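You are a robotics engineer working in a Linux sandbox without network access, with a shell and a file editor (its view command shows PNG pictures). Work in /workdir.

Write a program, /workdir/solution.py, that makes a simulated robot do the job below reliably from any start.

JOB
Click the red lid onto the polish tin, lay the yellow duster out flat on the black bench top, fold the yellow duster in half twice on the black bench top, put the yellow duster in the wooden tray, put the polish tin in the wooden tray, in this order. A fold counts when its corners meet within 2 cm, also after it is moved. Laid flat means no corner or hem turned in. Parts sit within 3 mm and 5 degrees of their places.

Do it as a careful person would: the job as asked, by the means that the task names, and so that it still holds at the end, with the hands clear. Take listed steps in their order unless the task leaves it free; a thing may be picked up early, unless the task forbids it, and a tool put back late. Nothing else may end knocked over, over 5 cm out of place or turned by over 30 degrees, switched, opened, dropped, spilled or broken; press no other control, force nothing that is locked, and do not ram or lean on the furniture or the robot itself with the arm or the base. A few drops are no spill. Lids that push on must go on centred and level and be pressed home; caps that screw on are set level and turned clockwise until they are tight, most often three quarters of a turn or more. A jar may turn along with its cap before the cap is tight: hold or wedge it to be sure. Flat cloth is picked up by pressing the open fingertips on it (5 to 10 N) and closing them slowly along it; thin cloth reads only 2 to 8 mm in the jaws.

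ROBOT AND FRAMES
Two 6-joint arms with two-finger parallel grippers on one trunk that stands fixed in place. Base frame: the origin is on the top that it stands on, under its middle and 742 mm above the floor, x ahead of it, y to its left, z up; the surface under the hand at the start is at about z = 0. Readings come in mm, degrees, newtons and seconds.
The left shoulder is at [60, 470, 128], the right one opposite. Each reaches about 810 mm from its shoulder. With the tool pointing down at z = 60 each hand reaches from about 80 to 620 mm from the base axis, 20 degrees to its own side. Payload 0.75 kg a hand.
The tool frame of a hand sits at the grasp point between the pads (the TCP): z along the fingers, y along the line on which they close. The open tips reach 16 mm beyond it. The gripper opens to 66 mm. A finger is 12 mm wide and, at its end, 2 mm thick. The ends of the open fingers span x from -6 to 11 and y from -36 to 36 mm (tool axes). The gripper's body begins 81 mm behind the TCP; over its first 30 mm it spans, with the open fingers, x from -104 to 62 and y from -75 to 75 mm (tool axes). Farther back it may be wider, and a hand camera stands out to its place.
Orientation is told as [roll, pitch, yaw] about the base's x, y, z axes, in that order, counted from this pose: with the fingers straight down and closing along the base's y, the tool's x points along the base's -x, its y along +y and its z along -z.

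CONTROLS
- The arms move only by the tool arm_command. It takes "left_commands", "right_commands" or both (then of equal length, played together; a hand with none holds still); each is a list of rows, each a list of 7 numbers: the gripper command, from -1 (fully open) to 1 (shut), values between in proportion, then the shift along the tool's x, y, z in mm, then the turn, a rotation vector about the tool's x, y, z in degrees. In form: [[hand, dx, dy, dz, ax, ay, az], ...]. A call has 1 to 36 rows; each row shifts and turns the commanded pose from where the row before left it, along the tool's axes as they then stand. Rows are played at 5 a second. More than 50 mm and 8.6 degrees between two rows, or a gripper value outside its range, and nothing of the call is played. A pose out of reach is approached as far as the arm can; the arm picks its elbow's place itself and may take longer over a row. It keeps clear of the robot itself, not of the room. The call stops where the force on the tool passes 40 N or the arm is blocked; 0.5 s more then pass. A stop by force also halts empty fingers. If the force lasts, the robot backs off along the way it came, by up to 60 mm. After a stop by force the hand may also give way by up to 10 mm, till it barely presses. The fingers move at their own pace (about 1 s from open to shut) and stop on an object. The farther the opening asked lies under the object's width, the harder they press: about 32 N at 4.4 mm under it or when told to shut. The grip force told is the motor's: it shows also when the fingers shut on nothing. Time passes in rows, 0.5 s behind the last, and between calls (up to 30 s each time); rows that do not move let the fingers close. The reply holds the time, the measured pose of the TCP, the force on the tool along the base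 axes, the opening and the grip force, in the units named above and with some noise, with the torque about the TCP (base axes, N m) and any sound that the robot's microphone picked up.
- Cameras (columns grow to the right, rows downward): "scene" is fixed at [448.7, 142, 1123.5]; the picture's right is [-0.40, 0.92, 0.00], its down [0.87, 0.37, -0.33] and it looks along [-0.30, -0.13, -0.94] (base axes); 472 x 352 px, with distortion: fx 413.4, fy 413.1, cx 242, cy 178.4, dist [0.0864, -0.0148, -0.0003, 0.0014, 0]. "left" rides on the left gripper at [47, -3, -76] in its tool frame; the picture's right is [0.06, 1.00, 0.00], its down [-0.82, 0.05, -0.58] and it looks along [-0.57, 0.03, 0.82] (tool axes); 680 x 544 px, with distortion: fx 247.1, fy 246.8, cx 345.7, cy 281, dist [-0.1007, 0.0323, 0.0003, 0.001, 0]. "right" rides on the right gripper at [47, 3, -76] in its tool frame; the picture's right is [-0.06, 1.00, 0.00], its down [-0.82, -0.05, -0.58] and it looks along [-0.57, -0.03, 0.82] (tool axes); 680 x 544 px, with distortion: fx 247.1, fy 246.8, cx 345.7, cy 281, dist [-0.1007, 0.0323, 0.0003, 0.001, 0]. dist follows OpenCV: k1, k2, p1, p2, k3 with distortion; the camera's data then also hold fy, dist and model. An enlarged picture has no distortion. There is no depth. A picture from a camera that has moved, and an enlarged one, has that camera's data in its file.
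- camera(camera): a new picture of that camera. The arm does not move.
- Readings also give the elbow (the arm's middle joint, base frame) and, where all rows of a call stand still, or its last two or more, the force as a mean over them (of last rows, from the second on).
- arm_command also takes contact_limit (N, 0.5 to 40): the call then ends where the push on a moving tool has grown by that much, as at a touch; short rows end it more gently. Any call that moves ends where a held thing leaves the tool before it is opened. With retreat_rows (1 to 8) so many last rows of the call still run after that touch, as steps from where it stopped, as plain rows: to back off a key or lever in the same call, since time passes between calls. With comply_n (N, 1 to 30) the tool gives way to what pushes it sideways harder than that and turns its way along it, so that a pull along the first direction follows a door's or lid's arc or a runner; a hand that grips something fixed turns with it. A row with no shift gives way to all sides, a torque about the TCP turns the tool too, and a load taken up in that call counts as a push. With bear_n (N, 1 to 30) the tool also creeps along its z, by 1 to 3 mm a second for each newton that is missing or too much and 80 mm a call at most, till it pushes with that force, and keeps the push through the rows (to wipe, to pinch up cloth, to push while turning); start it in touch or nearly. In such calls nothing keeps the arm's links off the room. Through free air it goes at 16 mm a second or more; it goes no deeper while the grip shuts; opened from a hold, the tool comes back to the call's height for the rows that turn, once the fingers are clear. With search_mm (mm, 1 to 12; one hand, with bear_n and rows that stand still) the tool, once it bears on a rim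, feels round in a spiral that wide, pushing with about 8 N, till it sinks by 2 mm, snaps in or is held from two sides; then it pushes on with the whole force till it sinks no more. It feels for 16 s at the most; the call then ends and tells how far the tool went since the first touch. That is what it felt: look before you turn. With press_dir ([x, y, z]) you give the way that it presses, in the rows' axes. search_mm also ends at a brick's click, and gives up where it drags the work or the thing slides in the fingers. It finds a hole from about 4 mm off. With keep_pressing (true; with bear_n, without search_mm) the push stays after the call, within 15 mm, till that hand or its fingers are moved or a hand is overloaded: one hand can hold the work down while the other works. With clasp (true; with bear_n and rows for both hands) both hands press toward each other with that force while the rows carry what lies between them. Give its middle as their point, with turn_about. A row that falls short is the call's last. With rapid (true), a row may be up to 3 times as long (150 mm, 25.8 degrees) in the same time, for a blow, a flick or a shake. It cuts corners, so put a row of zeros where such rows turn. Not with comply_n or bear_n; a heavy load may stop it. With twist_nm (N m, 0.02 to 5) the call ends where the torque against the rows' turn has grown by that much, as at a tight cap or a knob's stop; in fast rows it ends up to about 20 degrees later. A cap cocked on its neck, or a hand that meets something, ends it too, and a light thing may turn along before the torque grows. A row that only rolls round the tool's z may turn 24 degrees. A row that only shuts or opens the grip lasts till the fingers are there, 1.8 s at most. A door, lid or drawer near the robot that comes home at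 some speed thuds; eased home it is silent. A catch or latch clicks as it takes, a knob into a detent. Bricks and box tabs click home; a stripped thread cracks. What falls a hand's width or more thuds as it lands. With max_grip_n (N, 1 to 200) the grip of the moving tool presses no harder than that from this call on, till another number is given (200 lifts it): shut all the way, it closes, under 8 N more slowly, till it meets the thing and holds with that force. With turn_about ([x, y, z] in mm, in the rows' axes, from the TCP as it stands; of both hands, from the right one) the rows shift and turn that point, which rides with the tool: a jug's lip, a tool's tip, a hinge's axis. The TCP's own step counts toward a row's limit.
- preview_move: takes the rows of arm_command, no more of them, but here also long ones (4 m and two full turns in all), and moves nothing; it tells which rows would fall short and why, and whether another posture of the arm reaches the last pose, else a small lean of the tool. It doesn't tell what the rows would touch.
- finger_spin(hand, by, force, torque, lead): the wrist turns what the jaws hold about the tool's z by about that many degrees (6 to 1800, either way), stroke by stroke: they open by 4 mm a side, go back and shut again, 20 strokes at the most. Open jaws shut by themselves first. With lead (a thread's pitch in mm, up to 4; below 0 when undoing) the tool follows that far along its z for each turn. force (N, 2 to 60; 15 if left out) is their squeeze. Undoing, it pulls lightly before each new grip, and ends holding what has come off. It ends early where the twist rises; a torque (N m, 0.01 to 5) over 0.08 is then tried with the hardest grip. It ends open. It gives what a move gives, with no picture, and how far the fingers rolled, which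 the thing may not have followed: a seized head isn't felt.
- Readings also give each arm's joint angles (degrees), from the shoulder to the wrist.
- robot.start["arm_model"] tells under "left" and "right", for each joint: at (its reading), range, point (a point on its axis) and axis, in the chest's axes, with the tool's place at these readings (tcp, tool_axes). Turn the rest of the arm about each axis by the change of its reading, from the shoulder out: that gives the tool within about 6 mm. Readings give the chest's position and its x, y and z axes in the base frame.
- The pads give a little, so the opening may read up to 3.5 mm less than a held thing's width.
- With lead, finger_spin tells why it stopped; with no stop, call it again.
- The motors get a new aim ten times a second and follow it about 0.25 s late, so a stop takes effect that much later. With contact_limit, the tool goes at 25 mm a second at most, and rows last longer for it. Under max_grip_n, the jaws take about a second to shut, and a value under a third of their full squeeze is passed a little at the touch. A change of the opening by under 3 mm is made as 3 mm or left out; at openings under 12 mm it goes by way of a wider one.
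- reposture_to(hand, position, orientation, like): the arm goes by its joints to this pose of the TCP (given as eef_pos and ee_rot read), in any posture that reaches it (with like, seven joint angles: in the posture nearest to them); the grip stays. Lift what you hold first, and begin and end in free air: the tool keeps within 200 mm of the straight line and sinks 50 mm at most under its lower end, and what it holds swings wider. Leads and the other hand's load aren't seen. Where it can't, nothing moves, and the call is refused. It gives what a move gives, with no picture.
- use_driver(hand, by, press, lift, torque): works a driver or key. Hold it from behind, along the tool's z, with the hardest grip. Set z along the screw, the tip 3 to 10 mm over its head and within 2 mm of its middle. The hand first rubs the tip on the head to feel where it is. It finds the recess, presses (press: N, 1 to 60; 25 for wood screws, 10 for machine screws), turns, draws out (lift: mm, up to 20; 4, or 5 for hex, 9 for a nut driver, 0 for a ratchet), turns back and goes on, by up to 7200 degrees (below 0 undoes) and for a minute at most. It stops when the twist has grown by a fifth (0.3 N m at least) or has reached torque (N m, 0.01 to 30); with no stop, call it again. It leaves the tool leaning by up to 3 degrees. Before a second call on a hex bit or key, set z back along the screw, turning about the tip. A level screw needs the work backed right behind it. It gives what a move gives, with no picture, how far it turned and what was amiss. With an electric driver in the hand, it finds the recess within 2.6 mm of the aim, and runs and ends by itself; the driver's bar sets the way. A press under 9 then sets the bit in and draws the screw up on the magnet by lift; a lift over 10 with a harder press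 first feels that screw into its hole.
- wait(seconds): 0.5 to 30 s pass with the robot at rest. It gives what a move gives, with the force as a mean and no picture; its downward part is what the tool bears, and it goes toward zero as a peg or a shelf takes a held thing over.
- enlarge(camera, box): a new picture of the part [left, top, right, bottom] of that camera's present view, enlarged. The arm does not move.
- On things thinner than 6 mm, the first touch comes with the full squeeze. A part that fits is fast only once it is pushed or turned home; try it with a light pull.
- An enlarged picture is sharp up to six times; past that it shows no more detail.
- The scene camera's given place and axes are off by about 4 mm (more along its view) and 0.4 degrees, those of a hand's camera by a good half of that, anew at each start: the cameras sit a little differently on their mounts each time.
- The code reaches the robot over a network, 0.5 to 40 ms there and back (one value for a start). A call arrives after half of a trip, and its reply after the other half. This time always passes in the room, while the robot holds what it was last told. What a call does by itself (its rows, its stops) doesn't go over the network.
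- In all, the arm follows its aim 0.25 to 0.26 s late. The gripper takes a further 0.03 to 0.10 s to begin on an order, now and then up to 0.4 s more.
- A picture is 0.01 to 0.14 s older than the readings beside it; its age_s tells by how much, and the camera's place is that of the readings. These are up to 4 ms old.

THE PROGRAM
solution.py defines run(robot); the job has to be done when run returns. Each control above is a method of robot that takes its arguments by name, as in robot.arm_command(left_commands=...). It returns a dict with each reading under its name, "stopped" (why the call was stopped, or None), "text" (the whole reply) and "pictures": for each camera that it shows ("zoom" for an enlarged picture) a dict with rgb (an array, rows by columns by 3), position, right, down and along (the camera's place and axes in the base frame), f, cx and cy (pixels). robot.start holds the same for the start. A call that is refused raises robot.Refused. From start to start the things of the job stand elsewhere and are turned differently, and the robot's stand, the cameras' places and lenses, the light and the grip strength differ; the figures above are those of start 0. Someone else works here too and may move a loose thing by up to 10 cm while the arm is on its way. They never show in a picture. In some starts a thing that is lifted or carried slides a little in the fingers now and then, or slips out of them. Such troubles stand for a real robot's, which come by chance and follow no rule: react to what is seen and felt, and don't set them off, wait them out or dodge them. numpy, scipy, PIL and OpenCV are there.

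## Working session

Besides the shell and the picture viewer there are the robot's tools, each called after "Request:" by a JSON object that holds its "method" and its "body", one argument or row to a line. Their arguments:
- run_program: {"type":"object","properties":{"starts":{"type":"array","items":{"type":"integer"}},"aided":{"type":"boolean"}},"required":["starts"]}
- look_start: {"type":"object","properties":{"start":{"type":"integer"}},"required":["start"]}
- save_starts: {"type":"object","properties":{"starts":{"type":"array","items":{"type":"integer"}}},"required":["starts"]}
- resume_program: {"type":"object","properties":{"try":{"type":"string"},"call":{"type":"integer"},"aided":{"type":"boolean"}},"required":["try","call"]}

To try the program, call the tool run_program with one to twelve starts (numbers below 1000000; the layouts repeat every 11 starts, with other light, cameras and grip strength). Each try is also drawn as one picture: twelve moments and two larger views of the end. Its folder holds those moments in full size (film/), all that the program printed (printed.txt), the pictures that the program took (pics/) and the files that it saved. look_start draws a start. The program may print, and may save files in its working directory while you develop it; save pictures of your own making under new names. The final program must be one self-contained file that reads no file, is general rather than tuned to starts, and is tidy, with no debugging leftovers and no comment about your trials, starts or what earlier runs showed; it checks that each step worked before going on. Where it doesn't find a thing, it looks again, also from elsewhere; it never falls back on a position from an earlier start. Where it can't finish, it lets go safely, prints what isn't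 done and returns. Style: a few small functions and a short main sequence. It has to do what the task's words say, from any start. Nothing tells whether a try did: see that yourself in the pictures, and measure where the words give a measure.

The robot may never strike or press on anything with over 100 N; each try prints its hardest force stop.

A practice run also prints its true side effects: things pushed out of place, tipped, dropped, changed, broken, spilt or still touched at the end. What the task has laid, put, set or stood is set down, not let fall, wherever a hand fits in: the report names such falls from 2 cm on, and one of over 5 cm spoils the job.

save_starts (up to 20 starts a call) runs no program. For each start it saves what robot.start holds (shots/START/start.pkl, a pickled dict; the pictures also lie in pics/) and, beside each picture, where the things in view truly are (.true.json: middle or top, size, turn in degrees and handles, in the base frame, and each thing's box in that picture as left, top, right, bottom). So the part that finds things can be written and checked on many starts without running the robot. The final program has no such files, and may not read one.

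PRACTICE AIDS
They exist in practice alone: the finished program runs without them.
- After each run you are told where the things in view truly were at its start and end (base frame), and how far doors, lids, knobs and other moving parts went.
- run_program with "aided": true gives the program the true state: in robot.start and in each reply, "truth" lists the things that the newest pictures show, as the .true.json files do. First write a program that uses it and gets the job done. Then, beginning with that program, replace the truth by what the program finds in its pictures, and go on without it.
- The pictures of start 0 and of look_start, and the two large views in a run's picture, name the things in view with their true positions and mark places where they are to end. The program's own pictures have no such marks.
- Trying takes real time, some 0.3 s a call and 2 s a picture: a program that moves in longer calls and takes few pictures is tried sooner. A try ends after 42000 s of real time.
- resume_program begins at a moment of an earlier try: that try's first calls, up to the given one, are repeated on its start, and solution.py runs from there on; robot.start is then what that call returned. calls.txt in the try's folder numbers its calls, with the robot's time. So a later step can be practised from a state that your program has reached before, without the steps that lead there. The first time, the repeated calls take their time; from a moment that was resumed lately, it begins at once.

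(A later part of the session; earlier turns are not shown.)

View /workdir/v/b.png

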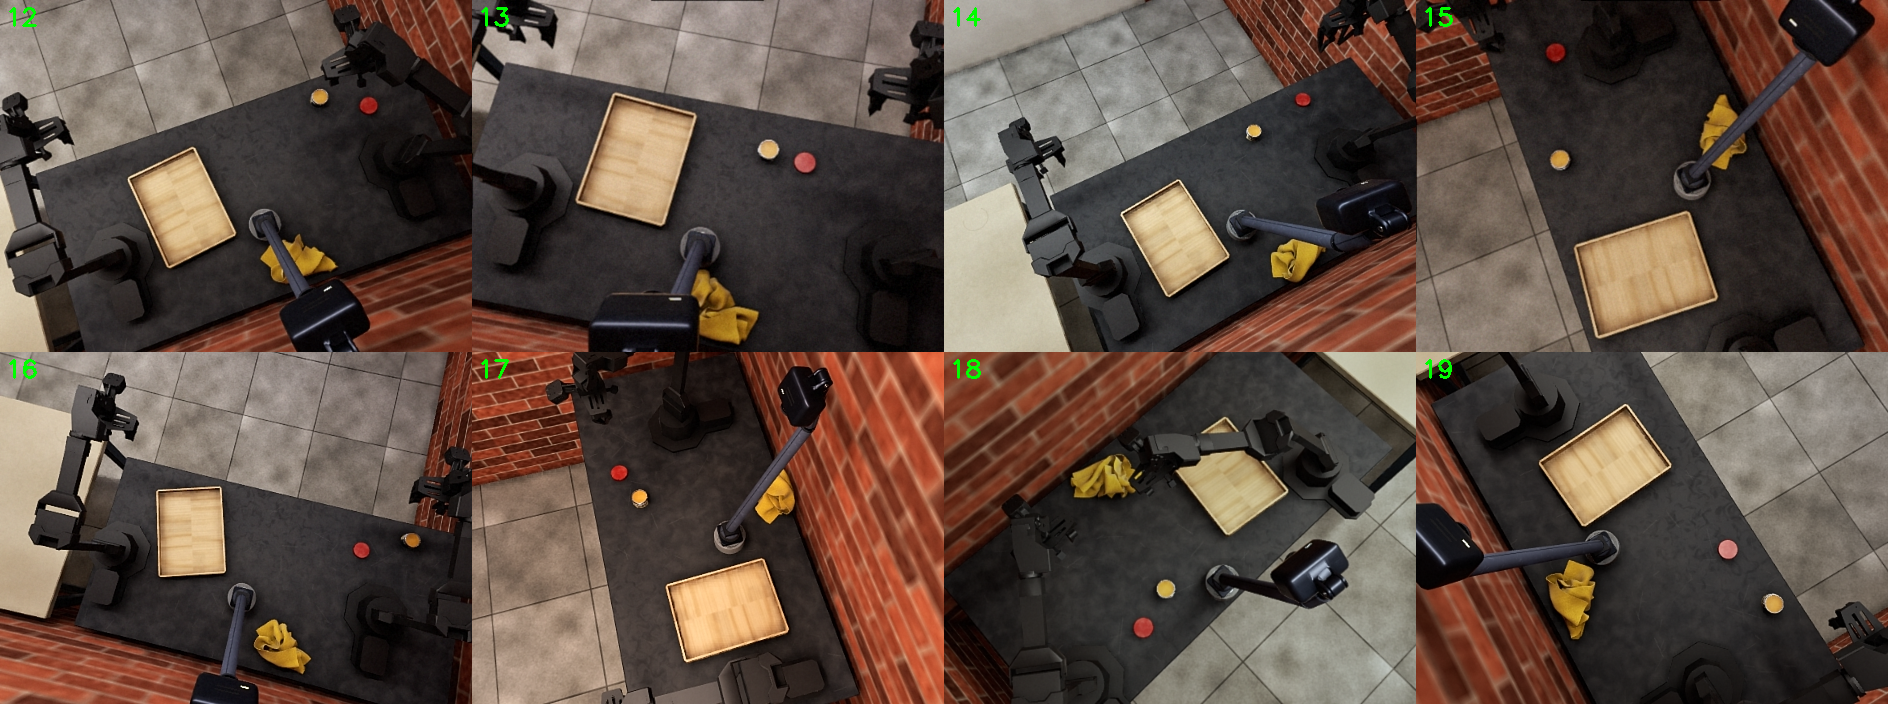

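```bash
mkdir -p /workdir/dev && cd /workdir && cat > dev/lib0.py <<'EOF'
import json, pickle, time
import numpy as np, cv2
from scipy.spatial.transform import Rotation as Rot
np.set_printoptions(precision=1, suppress=True, linewidth=160)
R0 = np.diag([-1., 1., -1.])
SH = {'left': np.array([60., 470., 128.]), 'right': np.array([60., -470., 128.])}
def A(*a): return np.array(a, float)
def rot(e): return Rot.from_euler('xyz', e, degrees=True).as_matrix() @ R0
def eul(R): return Rot.from_matrix(R @ R0).as_euler('xyz', degrees=True)
def Rz(a): return Rot.from_euler('z', a, degrees=True).as_matrix()
def project(pic, P):
    P = np.atleast_2d(np.asarray(P, float)) - pic['position']
    z = P @ pic['along']; x = P @ pic['right'] / z; y = P @ pic['down'] / z
    if pic.get('dist') is not None:
        k1, k2, p1, p2, k3 = pic['dist']; r2 = x*x + y*y; k = 1 + k1*r2 + k2*r2*r2 + k3*r2**3
        x, y = x*k + 2*p1*x*y + p2*(r2 + 2*x*x), y*k + p1*(r2 + 2*y*y) + 2*p2*x*y
    return np.c_[pic['cx'] + pic['f']*x, pic['cy'] + pic.get('fy', pic['f'])*y]
def rays(pic, uv):
    uv = np.atleast_2d(np.asarray(uv, float))
    K = np.array([[pic['f'], 0, pic['cx']], [0, pic.get('fy', pic['f']), pic['cy']], [0, 0, 1.]])
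    d = np.asarray(pic['dist'], float) if pic.get('dist') is not None else np.zeros(5)
    n = cv2.undistortPointsIter(uv[:, None], K, d, None, None, (3, 40, 1e-7))[:, 0]
    return n[:, :1]*pic['right'] + n[:, 1:]*pic['down'] + pic['along']
def on_plane(pic, uv, z=0.):
    d = rays(pic, uv)
    return pic['position'] + d*((z - pic['position'][2])/d[:, 2])[:, None]
class Bot:
    def __init__(s, robot):
        s.r = robot; s.last = robot.start; s.n = 0
        s.grip = {h: (-1. if s.last[h+'_gripper_width'] > 60 else 1.) for h in SH}
        s.log = []
    def note(s, rep):
        s.last = rep; s.n += 1
        s.log.append({k: v for k, v in rep.items() if k not in ('pictures',)})
        return rep
    def pose(s, h): return np.array(s.last[h+'_eef_pos']), rot(s.last[h+'_ee_rot'])
    def show(s, h, tag=''):
        l = s.last
        print(tag, 't', l['time_s'], h, l[h+'_eef_pos'], l[h+'_ee_rot'], 'F', l[h+'_ft_force'], 'w', l[h+'_gripper_width'], l[h+'_grip_force'], 'q', l[h+'_joint angles'], l['stopped'])
    def go(s, step=40., turn=8., hold=0, **kw):
        """kw: left=[(p,R,grip),...], right=[...]"""
        goals = {h: kw.pop(h) for h in list(kw) if h in SH}
        cur = {h: s.pose(h) for h in goals}
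        rows = {h: [] for h in goals}
        for i in range(len(next(iter(goals.values())))):
            n = 1; seg = {}
            for h, g in goals.items():
                p, R, gr = g[i]
                p = cur[h][0] if p is None else np.asarray(p, float); R = cur[h][1] if R is None else R
                if gr is not None: s.grip[h] = gr
                rv = Rot.from_matrix(cur[h][1].T @ R).as_rotvec(degrees=True)
                n = max(n, int(np.ceil(np.linalg.norm(p-cur[h][0])/step)), int(np.ceil(np.linalg.norm(rv)/turn)))
                seg[h] = (p, R, rv)
            for h, (p, R, rv) in seg.items():
                Rc = cur[h][1]; d = (p-cur[h][0])/n
                for k in range(n):
                    rows[h].append([float(s.grip[h]), *map(float, Rc.T @ d), *map(float, rv/n)])
                    Rc = Rc @ Rot.from_rotvec(rv/n, degrees=True).as_matrix()
                cur[h] = (p, R)
        for h in rows: rows[h] += [[float(s.grip[h]), 0, 0, 0, 0, 0, 0]]*hold
        N = len(next(iter(rows.values())))
        for a in range(0, N, 36):
            rep = s.note(s.r.arm_command(**{h+'_commands': r[a:a+36] for h, r in rows.items()}, **kw))
            if rep['stopped']: break
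        return rep
    def rows(s, h, rows, **kw):
        s.grip[h] = rows[-1][0]
        return s.note(s.r.arm_command(**{h+'_commands': rows}, **kw))
    def cam(s, c): return s.note(s.r.camera(camera=c))['pictures'][c]
    def zoom(s, c, box): return s.note(s.r.enlarge(camera=c, box=[int(round(b)) for b in box]))['pictures']['zoom']
    def zoom_at(s, P, half):
        pic = s.scene; uv = project(pic, P)[0]; r = half*pic['f']/np.linalg.norm(P-pic['position'])
        return s.zoom('scene', [max(0, uv[0]-r), max(0, uv[1]-r), min(472, uv[0]+r), min(352, uv[1]+r)])
    def thing(s, name, rep=None):
        t = (rep or s.last)['truth']
        t = t['things'] if isinstance(t, dict) else t
        return [x for x in t if x['name'] == name and ('centre' in x or 'bench' in name)][0]
    def save(s): pickle.dump(s.log, open('log.pkl', 'wb'))
EOF
cat > dev/e1.py <<'EOF'
def run(robot):
    b = Bot(robot); b.scene = robot.start['pictures']['scene']
    print(robot.start['truth'])
    import os; print(os.getcwd(), os.listdir('.'))
    D = np.array(b.thing('yellow duster')['centre']); T = np.array(b.thing('polish tin')['centre']); L = np.array(b.thing('polish tin lid')['centre'])
    z = b.zoom_at(D, 170); print({k: (v.shape if k == 'rgb' else v) for k, v in z.items()}); print(b.last['text'])
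    b.zoom_at(T, 50); b.zoom_at(L, 50)
    b.show('right')
    for i in range(3):
        b.rows('right', [[-1, 0, 0, 0, 0, 0, 0]]*2); b.show('right', 'still')
    print(b.last['text'], b.last['pictures'].keys(), b.last.keys())
    for i in range(3):
        b.rows('right', [[-1, 0, 0, 20, 0, 0, 0]]); b.show('right', 'down20')
    for i in range(3):
        b.rows('right', [[-1, 0, 0, 2, 0, 0, 0]]); b.show('right', 'down2')
    for i in range(4):
        b.rows('right', [[-1, 0, 0, -2, 0, 0, 0]]); b.show('right', 'up2')
    for i in range(4):
        b.rows('right', [[-1, 0, 2, 0, 0, 0, 0]]); b.show('right', 'y2')
    for i in range(4):
        b.rows('right', [[-1, 0, -2, 0, 0, 0, 0]]); b.show('right', 'y-2')
    for i in range(4):
        b.rows('right', [[-1, 2, 0, 0, 0, 0, 0]]); b.show('right', 'x2')
    b.go(right=[(A(250, -200, 200), Rz(50) @ R0, -1), (A(80, -170, 200), Rz(90) @ R0, -1), (A(-70, -200, 200), Rz(120) @ R0, -1)]); b.show('right')
    b.cam('right'); b.cam('scene')
    b.zoom('right', [170, 0, 510, 272])
    b.save()
EOF
cat dev/lib0.py dev/e1.py > solution.py
```

```text
(no output)
```

Request:
{"method": "run_program", "body": {
  "starts": [0],
  "aided": true
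}}

```text
start 0: the program crashed; ended at 0 s after 3 calls; force stops 0; side effects: none; picture: runs/003_start0/film.png
truly, at the start (base frame, mm): polish tin middle [277.0, -281.0, 18.0], turned 155.0 degrees; polish tin lid middle [351.0, -390.0, 7.0], turned 147.0 degrees; yellow duster middle [-152.0, -170.0, 23.0], its own corners [[-109.0, -198.0, 1.0], [-106.0, -56.0, 2.0], [-104.0, -203.0, 45.0], [-201.0, -278.0, 1.0]], 23% lying open; black bench top top [90.0, -100.0, 0.0], turned 90.0 degrees; wooden tray top [218.0, 224.0, 6.0], turned 96.0 degrees; wooden tray middle [218.0, 224.0, 14.0], turned 96.0 degrees
truly, at the end (base frame, mm): polish tin middle [277.0, -281.0, 18.0], turned 155.0 degrees; polish tin lid middle [351.0, -390.0, 7.0], turned 147.0 degrees; yellow duster middle [-152.0, -170.0, 23.0], its own corners [[-109.0, -198.0, 1.0], [-106.0, -56.0, 2.0], [-104.0, -203.0, 45.0], [-201.0, -278.0, 1.0]], 23% lying open; black bench top top [90.0, -100.0, 0.0], turned 90.0 degrees; wooden tray top [218.0, 224.0, 6.0], turned 96.0 degrees; wooden tray middle [218.0, 224.0, 14.0], turned 96.0 degrees
[{'name': 'polish tin', 'centre': [277.0, -281.0, 18.0], 'size': [54.0, 54.0, 36.0], 'yaw': 155.0, 'tilt': 0, 'foot_top_z': [0.0, 36.0]}, {'name': 'polish tin lid', 'centre': [351.0, -390.0, 7.0], 'size': [57.0, 57.0, 13.0], 'yaw': 147.0, 'tilt': 0, 'foot_top_z': [0.0, 13.0]}, {'name': 'yellow duster', 'centre': [-152.0, -170.0, 23.0], 'corners': [[-210.0, -278.0, 16.0], [-102.0, -223.0, 1.0], [-106.0, -56.0, 2.0], [-205.0, -87.0, 12.0]], 'top_z': 84.0, 'own_corners': [[-109.0, -198.0, 1.0], [-106.0, -56.0, 2.0], [-104.0, -203.0, 45.0], [-201.0, -278.0, 1.0]], 'lies_open': 0.23}, {'name': 'black bench top', 'top': [90.0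, -100.0, 0.0], 'size': [1280.0, 620.0], 'yaw': 90.0}, {'name': 'wooden tray', 'top': [218.0, 224.0, 6.0], 'size': [226.0, 306.0], 'yaw': 96.0}, {'name': 'wooden tray', 'centre': [218.0, 224.0, 14.0], 'size': [240.0, 320.0, 28.0], 'yaw': 96.0, 'tilt': 0, 'foot_top_z': [0.0, 28.0]}]
/workdir/runs/003_start0 ['.link', 'solution.py', 'printed.txt', 'pics']
{'position': array([ 448.7,  142. , 1123.5]), 'right': array([-0.4,  0.9,  0. ]), 'down': array([ 0.9,  0.4, -0.3]), 'along': array([-0.3, -0.1, -0.9]), 'f': 1359.3, 'cx': 290.0, 'cy': 473.3, 'age_s': 0.106, 'rgb': (351, 472, 3)}
3.29 times; it has an f, cx and cy of its own
Traceback (most recent call last):
  File "solution.py", line 86, in run
    b.show('right')
    ~~~~~~^^^^^^^^^
  File "solution.py", line 39, in show
    print(tag, 't', l['time_s'], h, l[h+'_eef_pos'], l[h+'_ee_rot'], 'F', l[h+'_ft_force'], 'w', l[h+'_gripper_width'], l[h+'_grip_force'], 'q', l[h+'_joint angles'], l['stopped'])
                    ~^^^^^^^^^^
KeyError: 'time_s'
```

```bash
cd /workdir && sed -i "s/        s.last = rep; s.n += 1/        s.last = {**s.last, **rep}; s.n += 1/" dev/lib0.py && sed -i "/print(robot.start\['truth'\])/d" dev/e1.py && cat dev/lib0.py dev/e1.py > solution.py
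```

```text
(no output)
```

Request:
{"method": "run_program", "body": {
  "starts": [0],
  "aided": true
}}

```text
start 0: the program ran to its end; ended at 22 s after 32 calls; force stops 0; side effects: none; picture: runs/004_start0/film.png
truly, at the start (base frame, mm): polish tin middle [277.0, -281.0, 18.0], turned 155.0 degrees; polish tin lid middle [351.0, -390.0, 7.0], turned 147.0 degrees; yellow duster middle [-152.0, -170.0, 23.0], its own corners [[-109.0, -198.0, 1.0], [-106.0, -56.0, 2.0], [-104.0, -203.0, 45.0], [-201.0, -278.0, 1.0]], 23% lying open; black bench top top [90.0, -100.0, 0.0], turned 90.0 degrees; wooden tray top [218.0, 224.0, 6.0], turned 96.0 degrees; wooden tray middle [218.0, 224.0, 14.0], turned 96.0 degrees
truly, at the end (base frame, mm): polish tin middle [277.0, -281.0, 18.0], turned 155.0 degrees; polish tin lid middle [351.0, -390.0, 7.0], turned 147.0 degrees; yellow duster middle [-152.0, -170.0, 23.0], its own corners [[-109.0, -198.0, 1.0], [-106.0, -56.0, 2.0], [-104.0, -203.0, 45.0], [-201.0, -278.0, 1.0]], 23% lying open; black bench top top [90.0, -100.0, 0.0], turned 90.0 degrees; wooden tray top [218.0, 224.0, 6.0], turned 96.0 degrees; wooden tray middle [218.0, 224.0, 14.0], turned 96.0 degrees
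1.2, 0.1, 81.0, 24.4] None
down2 t 7.1 right [324.6, -348.0, 182.1] [-0.1, 0.4, 0.2] F [0.0, 0.9, 2.9] w 66.0 0.1 q [24.7, -11.7, 0.0, 111.7, 0.1, 80.5, 24.4] None
up2 t 7.8 right [323.8, -348.6, 181.9] [-0.3, 0.7, 0.2] F [-2.2, -0.7, 0.3] w 66.0 0.0 q [24.7, -11.7, 0.0, 111.7, 0.1, 80.7, 24.4] None
up2 t 8.5 right [322.6, -349.0, 182.1] [-0.4, 1.0, 0.2] F [-1.3, -0.6, -0.8] w 66.0 0.1 q [24.7, -11.7, 0.0, 111.7, 0.1, 81.1, 24.4] None
up2 t 9.2 right [321.8, -349.7, 181.9] [-0.6, 1.3, 0.2] F [-3.2, -1.5, -3.2] w 66.0 0.0 q [24.7, -11.7, 0.0, 111.7, 0.1, 81.5, 24.4] None
up2 t 10.0 right [321.5, -349.8, 182.8] [-0.6, 1.4, 0.2] F [-2.8, -1.6, -3.3] w 66.0 0.0 q [24.7, -11.7, 0.0, 111.5, 0.1, 81.7, 24.4] None
y2 t 10.7 right [322.0, -349.5, 184.0] [-0.5, 1.2, 0.2] F [-3.8, -2.8, -3.4] w 66.0 0.1 q [24.7, -11.7, 0.0, 111.3, 0.1, 81.7, 24.4] None
y2 t 11.4 right [322.0, -347.8, 184.8] [-0.5, 1.1, 0.2] F [-4.5, -3.4, -2.6] w 66.0 0.0 q [25.0, -11.7, 0.0, 111.2, 0.1, 81.7, 24.7] None
y2 t 12.1 right [321.6, -345.4, 184.3] [-0.5, 1.1, 0.2] F [-4.8, -2.0, -1.6] w 66.0 0.0 q [25.5, -11.5, 0.0, 111.1, 0.1, 81.7, 25.3] None
y2 t 12.8 right [321.2, -343.6, 184.1] [-0.5, 1.2, 0.1] F [-3.9, -2.6, -2.0] w 66.0 0.1 q [25.8, -11.4, 0.0, 111.0, 0.1, 81.7, 25.6] None
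y-2 t 13.5 right [322.0, -343.4, 184.9] [-0.4, 1.0, 0.1] F [-5.3, -2.0, -2.9] w 66.0 0.0 q [25.8, -11.4, 0.0, 110.8, 0.1, 81.7, 25.6] None
y-2 t 14.2 right [322.4, -343.9, 185.0] [-0.4, 1.0, 0.2] F [-2.3, 0.1, -2.0] w 66.0 0.1 q [25.7, -11.4, 0.0, 110.8, 0.1, 81.7, 25.4] None
y-2 t 15.0 right [323.3, -345.4, 185.1] [-0.4, 1.0, 0.1] F [-0.2, 0.8, -1.2] w 66.0 0.0 q [25.3, -11.4, 0.0, 110.8, 0.1, 81.7, 25.1] None
y-2 t 15.7 right [324.1, -347.0, 185.0] [-0.4, 1.0, 0.2] F [-1.0, 0.3, -1.1] w 66.0 0.1 q [24.9, -11.4, 0.0, 110.8, 0.1, 81.7, 24.7] None
x2 t 16.4 right [324.2, -347.2, 185.0] [-0.4, 1.0, 0.2] F [2.7, 2.1, 0.2] w 66.0 0.0 q [24.9, -11.4, 0.0, 110.8, 0.1, 81.7, 24.7] None
x2 t 17.1 right [323.2, -347.9, 185.5] [-0.4, 1.0, 0.2] F [5.4, 3.0, 1.6] w 66.0 0.0 q [24.9, -11.6, 0.0, 111.0, 0.1, 81.7, 24.7] None
x2 t 17.8 right [321.5, -348.7, 185.5] [-0.4, 1.0, 0.2] F [5.7, 3.0, 0.7] w 66.0 0.0 q [24.9, -12.0, 0.0, 111.3, 0.1, 81.8, 24.7] None
x2 t 18.5 right [320.2, -348.6, 185.9] [-0.4, 1.0, 0.1] F [5.9, 1.1, 1.3] w 66.0 0.1 q [25.0, -12.2, 0.0, 111.5, 0.1, 81.8, 24.8] None
 t 22.2 right [-68.6, -202.3, 194.7] [-0.8, 1.4, 119.6] F [3.1, -4.1, -2.8] w 66.0 0.0 q [116.3, -10.4, 0.0, 108.0, -0.9, 83.8, -3.3] None
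```

```bash
cd /workdir; ls runs/004_start0 runs/004_start0/pics runs/004_start0/film; head -40 runs/004_start0/printed.txt | cut -c1-250; head -8 runs/004_start0/calls.txt
```

```text
runs/004_start0:
calls.txt
film
film.png
log.pkl
pics
printed.txt
solution.py

runs/004_start0/film:
00_0s.png
01_6s.png
02_6s.png
03_11s.png
04_11s.png
05_17s.png
06_17s.png
07_22s.png
08_22s.png
09_22s.png
10_22s.png
11_22s.png

runs/004_start0/pics:
000_left.json
000_left.png
000_right.json
000_right.png
000_scene.json
000_scene.png
001_zoom.json
001_zoom.png
002_zoom.json
002_zoom.png
003_zoom.json
003_zoom.png
034_right.json
034_right.png
035_scene.json
035_scene.png
036_zoom.json
036_zoom.png
/workdir/runs/004_start0 ['.link', 'solution.py', 'printed.txt', 'pics']
{'position': array([ 448.7,  142. , 1123.5]), 'right': array([-0.4,  0.9,  0. ]), 'down': array([ 0.9,  0.4, -0.3]), 'along': array([-0.3, -0.1, -0.9]), 'f': 1359.3, 'cx': 290.0, 'cy': 473.3, 'age_s': 0.129, 'rgb': (351, 472, 3)}
3.29 times; it has an f, cx and cy of its own
 t 0.0 right [324.5, -348.3, 244.1] [-0.4, 1.0, 0.1] F [-0.1, 0.5, -0.9] w 66.0 0.0 q [24.6, -12.1, 0.0, 100.2, 0.1, 93.0, 24.5] None
still t 1.0 right [324.5, -348.3, 244.1] [-0.4, 1.0, 0.1] F [-1.1, 0.4, -0.2] w 66.0 0.1 q [24.6, -12.1, 0.0, 100.2, 0.1, 93.0, 24.5] None
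still t 1.9 right [324.5, -348.3, 244.1] [-0.4, 1.0, 0.1] F [0.7, -0.2, 0.3] w 66.0 0.0 q [24.6, -12.1, 0.0, 100.2, 0.1, 93.0, 24.5] None
still t 2.8 right [324.5, -348.3, 244.1] [-0.4, 1.0, 0.1] F [0.4, 0.1, -0.8] w 66.0 0.0 q [24.6, -12.1, 0.0, 100.2, 0.1, 93.0, 24.5] None
time_s: 2.8
left_eef_pos: [395.5, 470.8, 236.8]
left_ee_rot: [0.0, 1.1, -0.2]
left_ft_force: [-0.2, -0.4, -0.2]
left_mean force: [0.37, -0.44, 0.08]
left_torque: [0.01, 0.05, 0.02]
left_gripper_width: 66.0
left_grip_force: 0.0
left_joint angles: [-0.1, -3.9, 0.0, 92.8, -0.1, 92.1, -0.3]
left_elbow: [99.1, 470.0, 431.2]
right_eef_pos: [324.5, -348.3, 244.1]
right_ee_rot: [-0.4, 1.0, 0.1]
right_ft_force: [0.4, 0.1, -0.8]
right_mean force: [-0.09, -0.06, 0.08]
right_torque: [-0.01, 0.02, -0.01]
right_gripper_width: 66.0
right_grip_force: 0.0
right_joint angles: [24.6, -12.1, 0.0, 100.2, 0.1, 93.0, 24.5]
right_elbow: [56.0, -471.7, 433.8]
right joints allow a turn about the tool's z of: [150.0, -200.0]
chest position: [-0.1, -0.0, 127.9]
chest axes: [[1.0, 0.0, 0.0], [0.0, 1.0, 0.0], [0.0, 0.0, 1.0]] dict_keys([]) dict_keys(['stopped', 'text', 'time_s', 'left_eef_pos', 'left_ee_rot', 'left_ft_force', 'left_torque', 'left_gripper_width', 'left_grip_force', 'left_joint angles', 'left_e
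down20 t 3.5 right [325.7, -347.8, 226.6] [-0.3, 0.7, 0.2] F [1.8, 0.4, 2.4] w 66.0 0.1 q [24.7, -12.1, 0.0, 103.5, 0.1, 89.4, 24.5] None
down20 t 4.2 right [325.2, -347.9, 208.3] [-0.2, 0.5, 0.2] F [1.9, 0.7, 2.8] w 66.0 0.0 q [24.7, -12.1, 0.0, 107.0, 0.1, 85.7, 24.5] None
down20 t 5.0 right [324.4, -348.2, 189.1] [-0.1, 0.4, 0.2] F [0.4, 1.2, 2.6] w 66.0 0.1 q [24.7, -12.0, 0.0, 110.6, 0.1, 81.8, 24.4] None
down2 t 5.7 right [324.8, -348.2, 187.1] [-0.1, 0.4, 0.2] F [-0.6, 0.8, 2.4] w 66.0 0.0 q [24.7, -11.9, 0.0, 110.9, 0.1, 81.4, 24.4] None
down2 t 6.4 right [324.9, -348.0, 184.6] [-0.1, 0.4, 0.2] F [0.0, 1.1, 2.0] w 66.0 0.1 q [24.7, -11.7, 0.0, 111.2, 0.1, 81.0, 24.4] None
down2 t 7.1 right [324.6, -348.0, 182.1] [-0.1, 0.4, 0.2] F [0.0, 0.9, 2.9] w 66.0 0.1 q [24.7, -11.7, 0.0, 111.7, 0.1, 80.5, 24.4] None
up2 t 7.8 right [323.8, -348.6, 181.9] [-0.3, 0.7, 0.2] F [-2.2, -0.7, 0.3] w 66.0 0.0 q [24.7, -11.7, 0.0, 111.7, 0.1, 80.7, 24.4] None
up2 t 8.5 right [322.6, -349.0, 182.1] [-0.4, 1.0, 0.2] F [-1.3, -0.6, -0.8] w 66.0 0.1 q [24.7, -11.7, 0.0, 111.7, 0.1, 81.1, 24.4] None
up2 t 9.2 right [321.8, -349.7, 181.9] [-0.6, 1.3, 0.2] F [-3.2, -1.5, -3.2] w 66.0 0.0 q [24.7, -11.7, 0.0, 111.7, 0.1, 81.5, 24.4] None
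up2 t 10.0 right [321.5, -349.8, 182.8] [-0.6, 1.4, 0.2] F [-2.8, -1.6, -3.3] w 66.0 0.0 q [24.7, -11.7, 0.0, 111.5, 0.1, 81.7, 24.4] None
y2 t 10.7 right [322.0, -349.5, 184.0] [-0.5, 1.2, 0.2] F [-3.8, -2.8, -3.4] w 66.0 0.1 q [24.7, -11.7, 0.0, 111.3, 0.1, 81.7, 24.4] None
1 0.0 s enlarge
2 0.1 s enlarge
3 0.1 s enlarge
4 1.0 s arm_command
5 1.9 s arm_command
6 2.8 s arm_command
7 3.5 s arm_command
8 4.2 s arm_command
```

View /workdir/runs/004_start0/film.png

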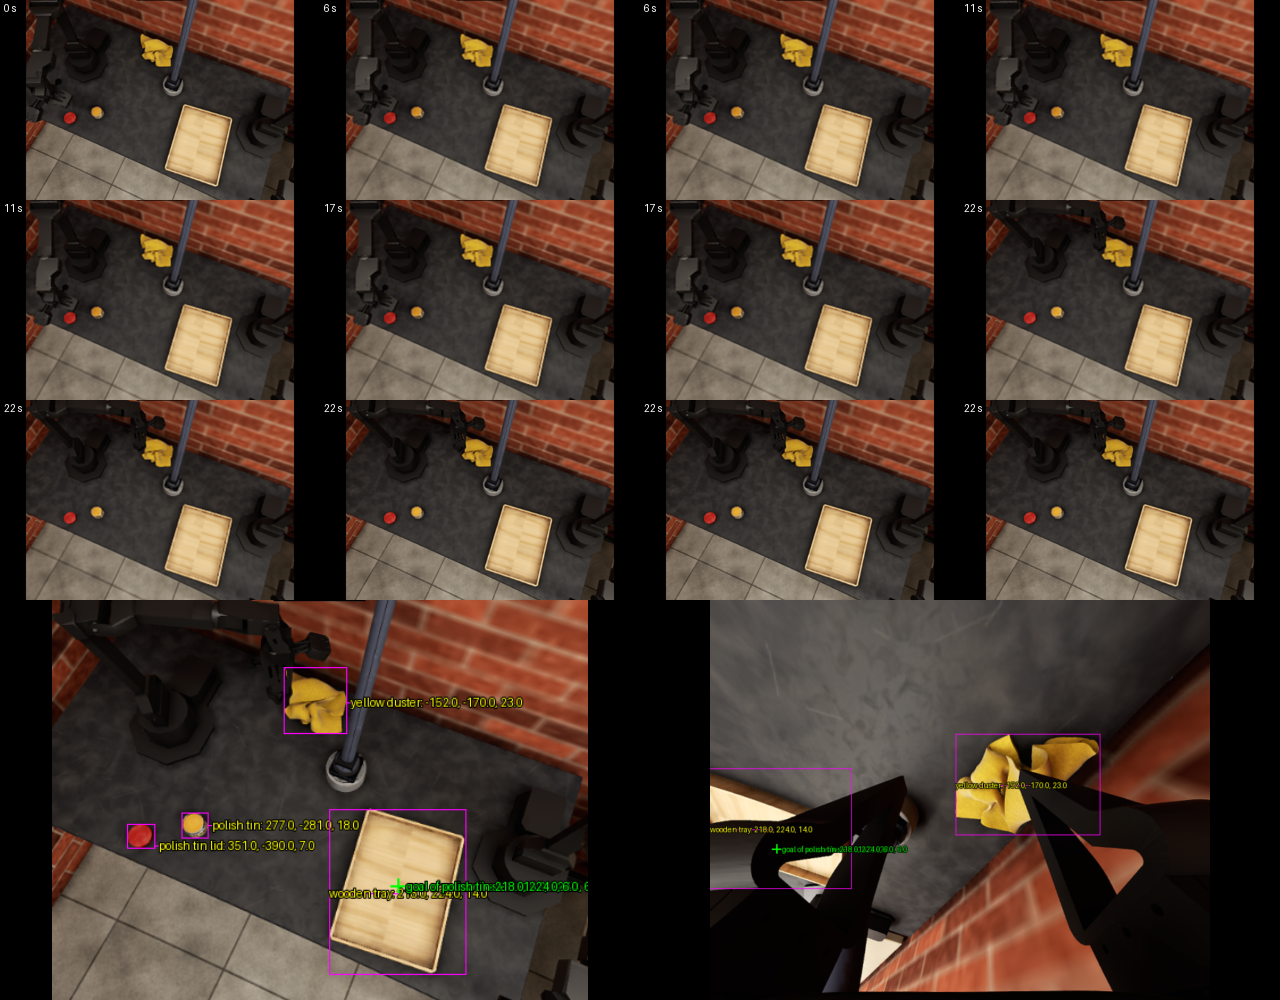

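```bash
cd /workdir; cat > dev/mont.py <<'EOF'
import sys, cv2, numpy as np
def mont(files, out, cols=3, w=600, label=True):
    ims=[]
    for f in files:
        im=cv2.imread(f) if isinstance(f,str) else f
        s=w/im.shape[1]; im=cv2.resize(im,None,fx=s,fy=s,interpolation=cv2.INTER_CUBIC if s>1 else cv2.INTER_AREA)[:, :w]
        if im.shape[1]<w: im=cv2.copyMakeBorder(im,0,0,0,w-im.shape[1],0)
        if label and isinstance(f,str): cv2.putText(im,f.split('/')[-1][:-4],(4,16),0,0.5,(0,255,0),1)
        ims.append(im)
    rows=[]
    for a in range(0,len(ims),cols):
        r=ims[a:a+cols]; h=max(i.shape[0] for i in r)
        r=[cv2.copyMakeBorder(i,0,h-i.shape[0],0,0,0) for i in r]
        r+= [np.zeros((h,w,3),np.uint8)]*(cols-len(r))
        rows.append(np.hstack(r))
    cv2.imwrite(out,np.vstack(rows))
if __name__=='__main__':
    mont(sys.argv[4:],sys.argv[1],int(sys.argv[2]),int(sys.argv[3]))
EOF
P=runs/004_start0/pics; python3 dev/mont.py v/a.png 2 680 $P/001_zoom.png $P/002_zoom.png $P/003_zoom.png $P/036_zoom.png; cat $P/002_zoom.json
```

```text
{"position": [448.7, 142.0, 1123.5], "right": [-0.3952, 0.9186, 0.0], "down": [0.868, 0.3734, -0.3272], "along": [-0.3006, -0.1293, -0.9449], "f": 4273.1, "cx": 1427.4, "cy": -26.5, "age_s": 0.106}
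```

View /workdir/v/a.png

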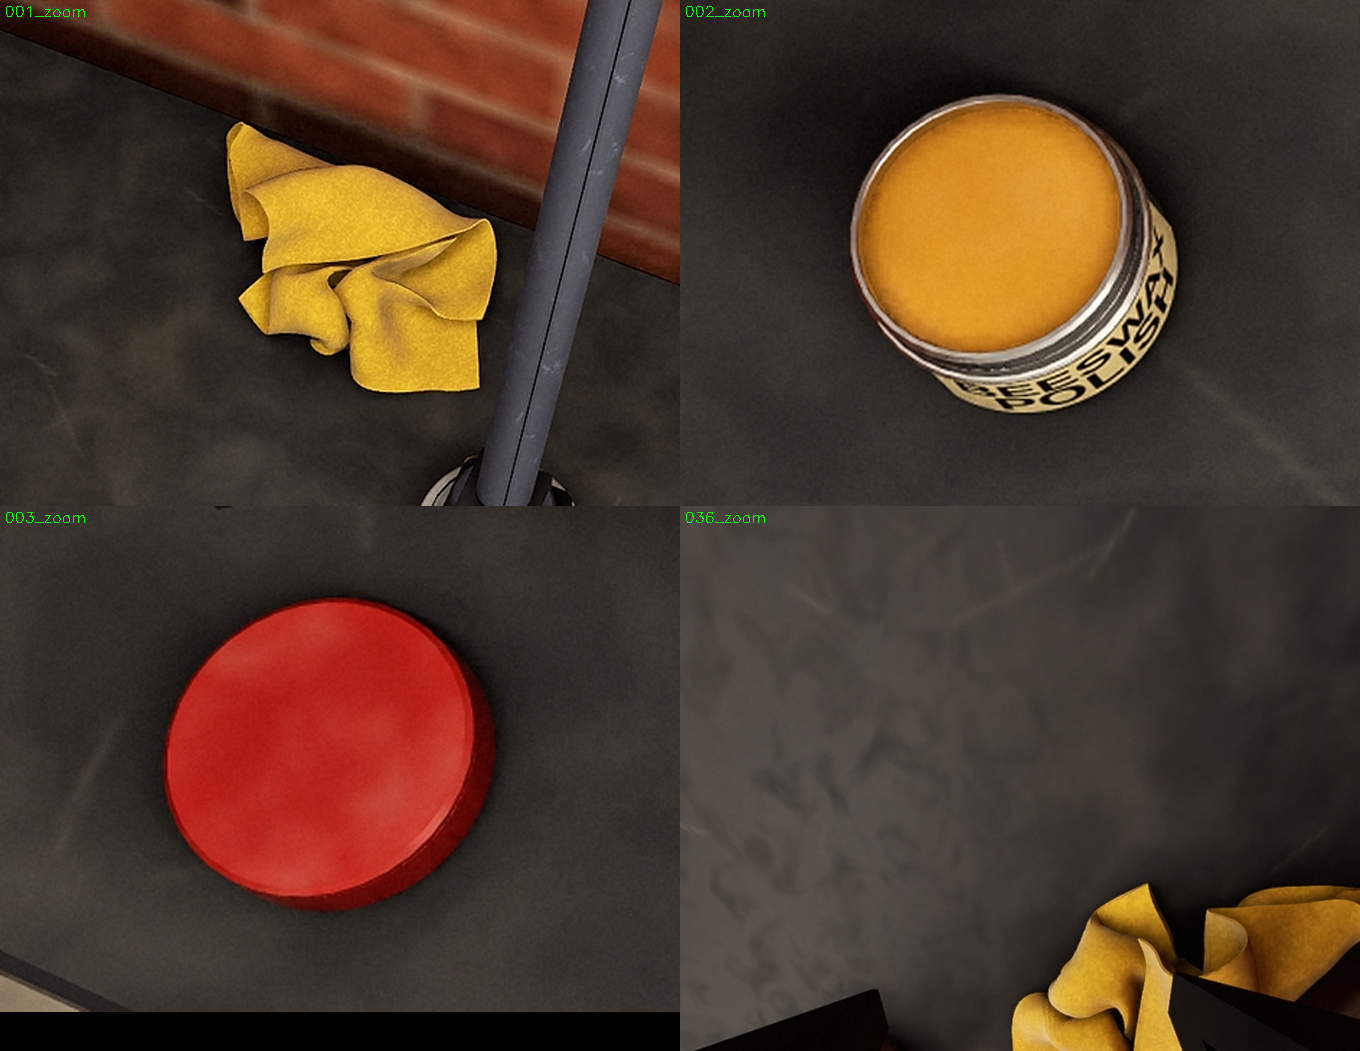

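```bash
cd /workdir; cat > dev/e2.py <<'EOF'
def dust(b):
    d = b.thing('yellow duster'); print('   duster', d['own_corners'], d['lies_open'], d['top_z'])
def run(robot):
    b = Bot(robot); b.scene = robot.start['pictures']['scene']
    t0 = time.time()
    R = Rz(20) @ R0
    b.go(right=[(A(250, -200, 200), R, -1), (A(80, -170, 200), R, -1), (A(-125, -170, 130), R, -1)]); b.show('right'); print(time.time()-t0)
    b.cam('right'); print(time.time()-t0)
    b.go(right=[(A(-125, -170, 40), R, -1)], step=20); b.show('right'); print(time.time()-t0)
    b.go(right=[(A(-125, -170, 5), R, -1)], step=5, contact_limit=6); b.show('right'); print(time.time()-t0); print(b.last['text'])
    b.cam('right')
    b.rows('right', [[g, 0, 0, 0, 0, 0, 0] for g in np.linspace(-1, 1, 12).tolist()], bear_n=6); b.show('right'); print(time.time()-t0); print(b.last['text'])
    b.cam('right')
    b.go(right=[(A(-100, -170, 200), R, 1), (A(-40, -170, 420), R, 1)], step=25); b.show('right'); print(time.time()-t0)
    b.cam('scene'); dust(b)
    b.go(right=[(A(100, -170, 420), R, 1), (A(220, -100, 420), R, 1)], step=25); b.show('right'); print(time.time()-t0)
    b.go(left=[(A(250, 250, 300), Rz(-110) @ rot([0, -70, 0]), -1)]); b.show('left')
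    b.cam('scene'); dust(b)
    b.cam('left'); b.cam('right')
    print(time.time()-t0)
    b.save()
EOF
cat dev/lib0.py dev/e2.py > solution.py
```

```text
(no output)
```

Request:
{"method": "run_program", "body": {
  "starts": [0],
  "aided": true
}}

```text
start 0: the program ran to its end; ended at 27 s after 14 calls; force stops 0; side effects: po cloth is still touched; picture: runs/005_start0/film.png
truly, at the start (base frame, mm): polish tin middle [277.0, -281.0, 18.0], turned 155.0 degrees; polish tin lid middle [351.0, -390.0, 7.0], turned 147.0 degrees; yellow duster middle [-152.0, -170.0, 23.0], its own corners [[-109.0, -198.0, 1.0], [-106.0, -56.0, 2.0], [-104.0, -203.0, 45.0], [-201.0, -278.0, 1.0]], 23% lying open; black bench top top [90.0, -100.0, 0.0], turned 90.0 degrees; wooden tray top [218.0, 224.0, 6.0], turned 96.0 degrees; wooden tray middle [218.0, 224.0, 14.0], turned 96.0 degrees
truly, at the end (base frame, mm): polish tin middle [277.0, -281.0, 18.0], turned 155.0 degrees; polish tin lid middle [351.0, -390.0, 7.0], turned 147.0 degrees; yellow duster middle [-19.0, -162.0, 308.0], its own corners [[25.0, -160.0, 352.0], [23.0, -101.0, 313.0], [-27.0, -162.0, 153.0], [-7.0, -202.0, 161.0]], 11% lying open; black bench top top [90.0, -100.0, 0.0], turned 90.0 degrees; wooden tray top [218.0, 224.0, 6.0], turned 96.0 degrees; wooden tray middle [218.0, 224.0, 14.0], turned 96.0 degrees
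7]
left_ee_rot: [0.0, 1.1, -0.2]
left_ft_force: [-0.8, -0.2, 0.1]
left_torque: [0.02, 0.03, 0.02]
left_gripper_width: 66.0
left_grip_force: 0.0
left_joint angles: [-0.1, -3.9, 0.0, 92.8, 0.0, 92.1, -0.3]
left_elbow: [99.1, 470.0, 431.2]
right_eef_pos: [-128.4, -167.4, 22.8]
right_ee_rot: [0.8, 0.4, 19.8]
right_ft_force: [1.1, -0.1, 4.0]
right_torque: [-0.14, 0.0, 0.06]
right_gripper_width: 66.0
right_grip_force: 0.0
right_joint angles: [121.8, 11.7, 0.0, 117.0, 0.3, 50.5, 101.7]
right_elbow: [-3.1, -369.1, 409.8]
right joints allow a turn about the tool's z of: [70.0, -270.0]
chest position: [-0.1, -0.0, 127.9]
chest axes: [[1.0, 0.0, 0.0], [0.0, 1.0, 0.0], [0.0, 0.0, 1.0]]
stopped in row 8 (right hand): the force on the tool changed by as much as was asked; the commanded pose now lies on the row's line, as far along as the tool got
 t 17.9 right [-130.6, -163.6, 22.6] [1.9, 0.6, 19.9] F [0.8, -0.5, 8.2] w 4.8 31.9 q [121.7, 11.8, 0.0, 116.8, 0.4, 49.4, 101.5] None
146.03661251068115
time_s: 17.9
left_eef_pos: [395.5, 471.0, 236.7]
left_ee_rot: [0.0, 1.1, -0.2]
left_ft_force: [-0.6, -0.3, 0.0]
left_mean force: [0.06, -0.22, 0.15]
left_torque: [-0.02, 0.0, 0.0]
left_gripper_width: 66.0
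left_grip_force: 0.0
left_joint angles: [-0.1, -3.9, 0.0, 92.9, 0.0, 92.1, -0.4]
left_elbow: [99.1, 470.0, 431.2]
right_eef_pos: [-130.6, -163.6, 22.6]
right_ee_rot: [1.9, 0.6, 19.9]
right_ft_force: [0.8, -0.5, 8.2]
right_mean force: [1.44, -1.67, 7.97]
right_torque: [-0.11, -0.02, -0.01]
right_gripper_width: 4.8
right_grip_force: 31.9
right_joint angles: [121.7, 11.8, 0.0, 116.8, 0.4, 49.4, 101.5]
right_elbow: [-2.9, -368.0, 409.0]
right joints allow a turn about the tool's z of: [70.0, -270.0]
chest position: [-0.1, -0.0, 127.9]
chest axes: [[1.0, 0.0, 0.0], [0.0, 1.0, 0.0], [0.0, 0.0, 1.0]]
 t 22.0 right [-45.6, -171.6, 395.3] [-1.1, 0.1, 20.0] F [1.7, -6.9, -8.9] w 4.4 32.3 q [109.4, 2.6, 0.0, 52.9, 0.2, 125.6, 89.4] None
188.9421305656433
   duster [[-12.0, -164.0, 348.0], [-23.0, -106.0, 309.0], [-71.0, -157.0, 150.0], [-52.0, -226.0, 161.0]] 0.12 418.0
 t 22.9 right [-9.5, -166.0, 398.8] [-0.6, 0.0, 20.0] F [-3.3, 6.3, 7.7] w 4.4 32.0 q [102.9, 1.7, 0.0, 53.2, -0.1, 125.7, 82.8] None
198.2141149044037
 t 26.6 left [250.6, 251.8, 298.9] [0.3, -68.8, -109.7] F [-1.0, 0.8, 1.2] w 66.0 0.1 q [9.6, -18.4, 0.0, 120.0, 67.2, 94.7, -104.6] None
   duster [[25.0, -160.0, 352.0], [23.0, -101.0, 313.0], [-26.0, -162.0, 153.0], [-7.0, -202.0, 161.0]] 0.11 421.0
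230.09596705436707
```

```bash
cd /workdir; R=$(ls -d runs/* | tail -1); grep -v -E '^(left|right|chest|time_s)' $R/printed.txt | cut -c1-250; python3 dev/mont.py v/a.png 3 600 $(ls $R/pics/*.png | tail -n +4)
```

```text
 t 3.8 right [-119.5, -173.8, 122.9] [-1.2, -1.3, 20.2] F [3.1, -5.3, -1.4] w 66.0 0.1 q [121.8, 2.0, 0.0, 108.2, -1.1, 71.3, 101.9] None
7.8863139152526855
9.241200685501099
 t 5.3 right [-128.2, -164.7, 44.9] [1.0, 0.0, 19.8] F [-0.7, 1.9, 1.9] w 66.0 0.0 q [121.8, 9.4, 0.0, 115.1, -0.2, 54.5, 102.1] None
14.954647064208984
 t 7.3 right [-128.4, -167.4, 22.8] [0.8, 0.4, 19.8] F [1.1, -0.1, 4.0] w 66.0 0.0 q [121.8, 11.7, 0.0, 117.0, 0.3, 50.5, 101.7] stopped in row 8 (right hand): the force on the tool changed by as much as was asked; the commanded pose now lies on the 
33.007747411727905
stopped in row 8 (right hand): the force on the tool changed by as much as was asked; the commanded pose now lies on the row's line, as far along as the tool got
 t 17.9 right [-130.6, -163.6, 22.6] [1.9, 0.6, 19.9] F [0.8, -0.5, 8.2] w 4.8 31.9 q [121.7, 11.8, 0.0, 116.8, 0.4, 49.4, 101.5] None
146.03661251068115
 t 22.0 right [-45.6, -171.6, 395.3] [-1.1, 0.1, 20.0] F [1.7, -6.9, -8.9] w 4.4 32.3 q [109.4, 2.6, 0.0, 52.9, 0.2, 125.6, 89.4] None
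188.9421305656433
   duster [[-12.0, -164.0, 348.0], [-23.0, -106.0, 309.0], [-71.0, -157.0, 150.0], [-52.0, -226.0, 161.0]] 0.12 418.0
 t 22.9 right [-9.5, -166.0, 398.8] [-0.6, 0.0, 20.0] F [-3.3, 6.3, 7.7] w 4.4 32.0 q [102.9, 1.7, 0.0, 53.2, -0.1, 125.7, 82.8] None
198.2141149044037
 t 26.6 left [250.6, 251.8, 298.9] [0.3, -68.8, -109.7] F [-1.0, 0.8, 1.2] w 66.0 0.1 q [9.6, -18.4, 0.0, 120.0, 67.2, 94.7, -104.6] None
   duster [[25.0, -160.0, 352.0], [23.0, -101.0, 313.0], [-26.0, -162.0, 153.0], [-7.0, -202.0, 161.0]] 0.11 421.0
230.09596705436707
```

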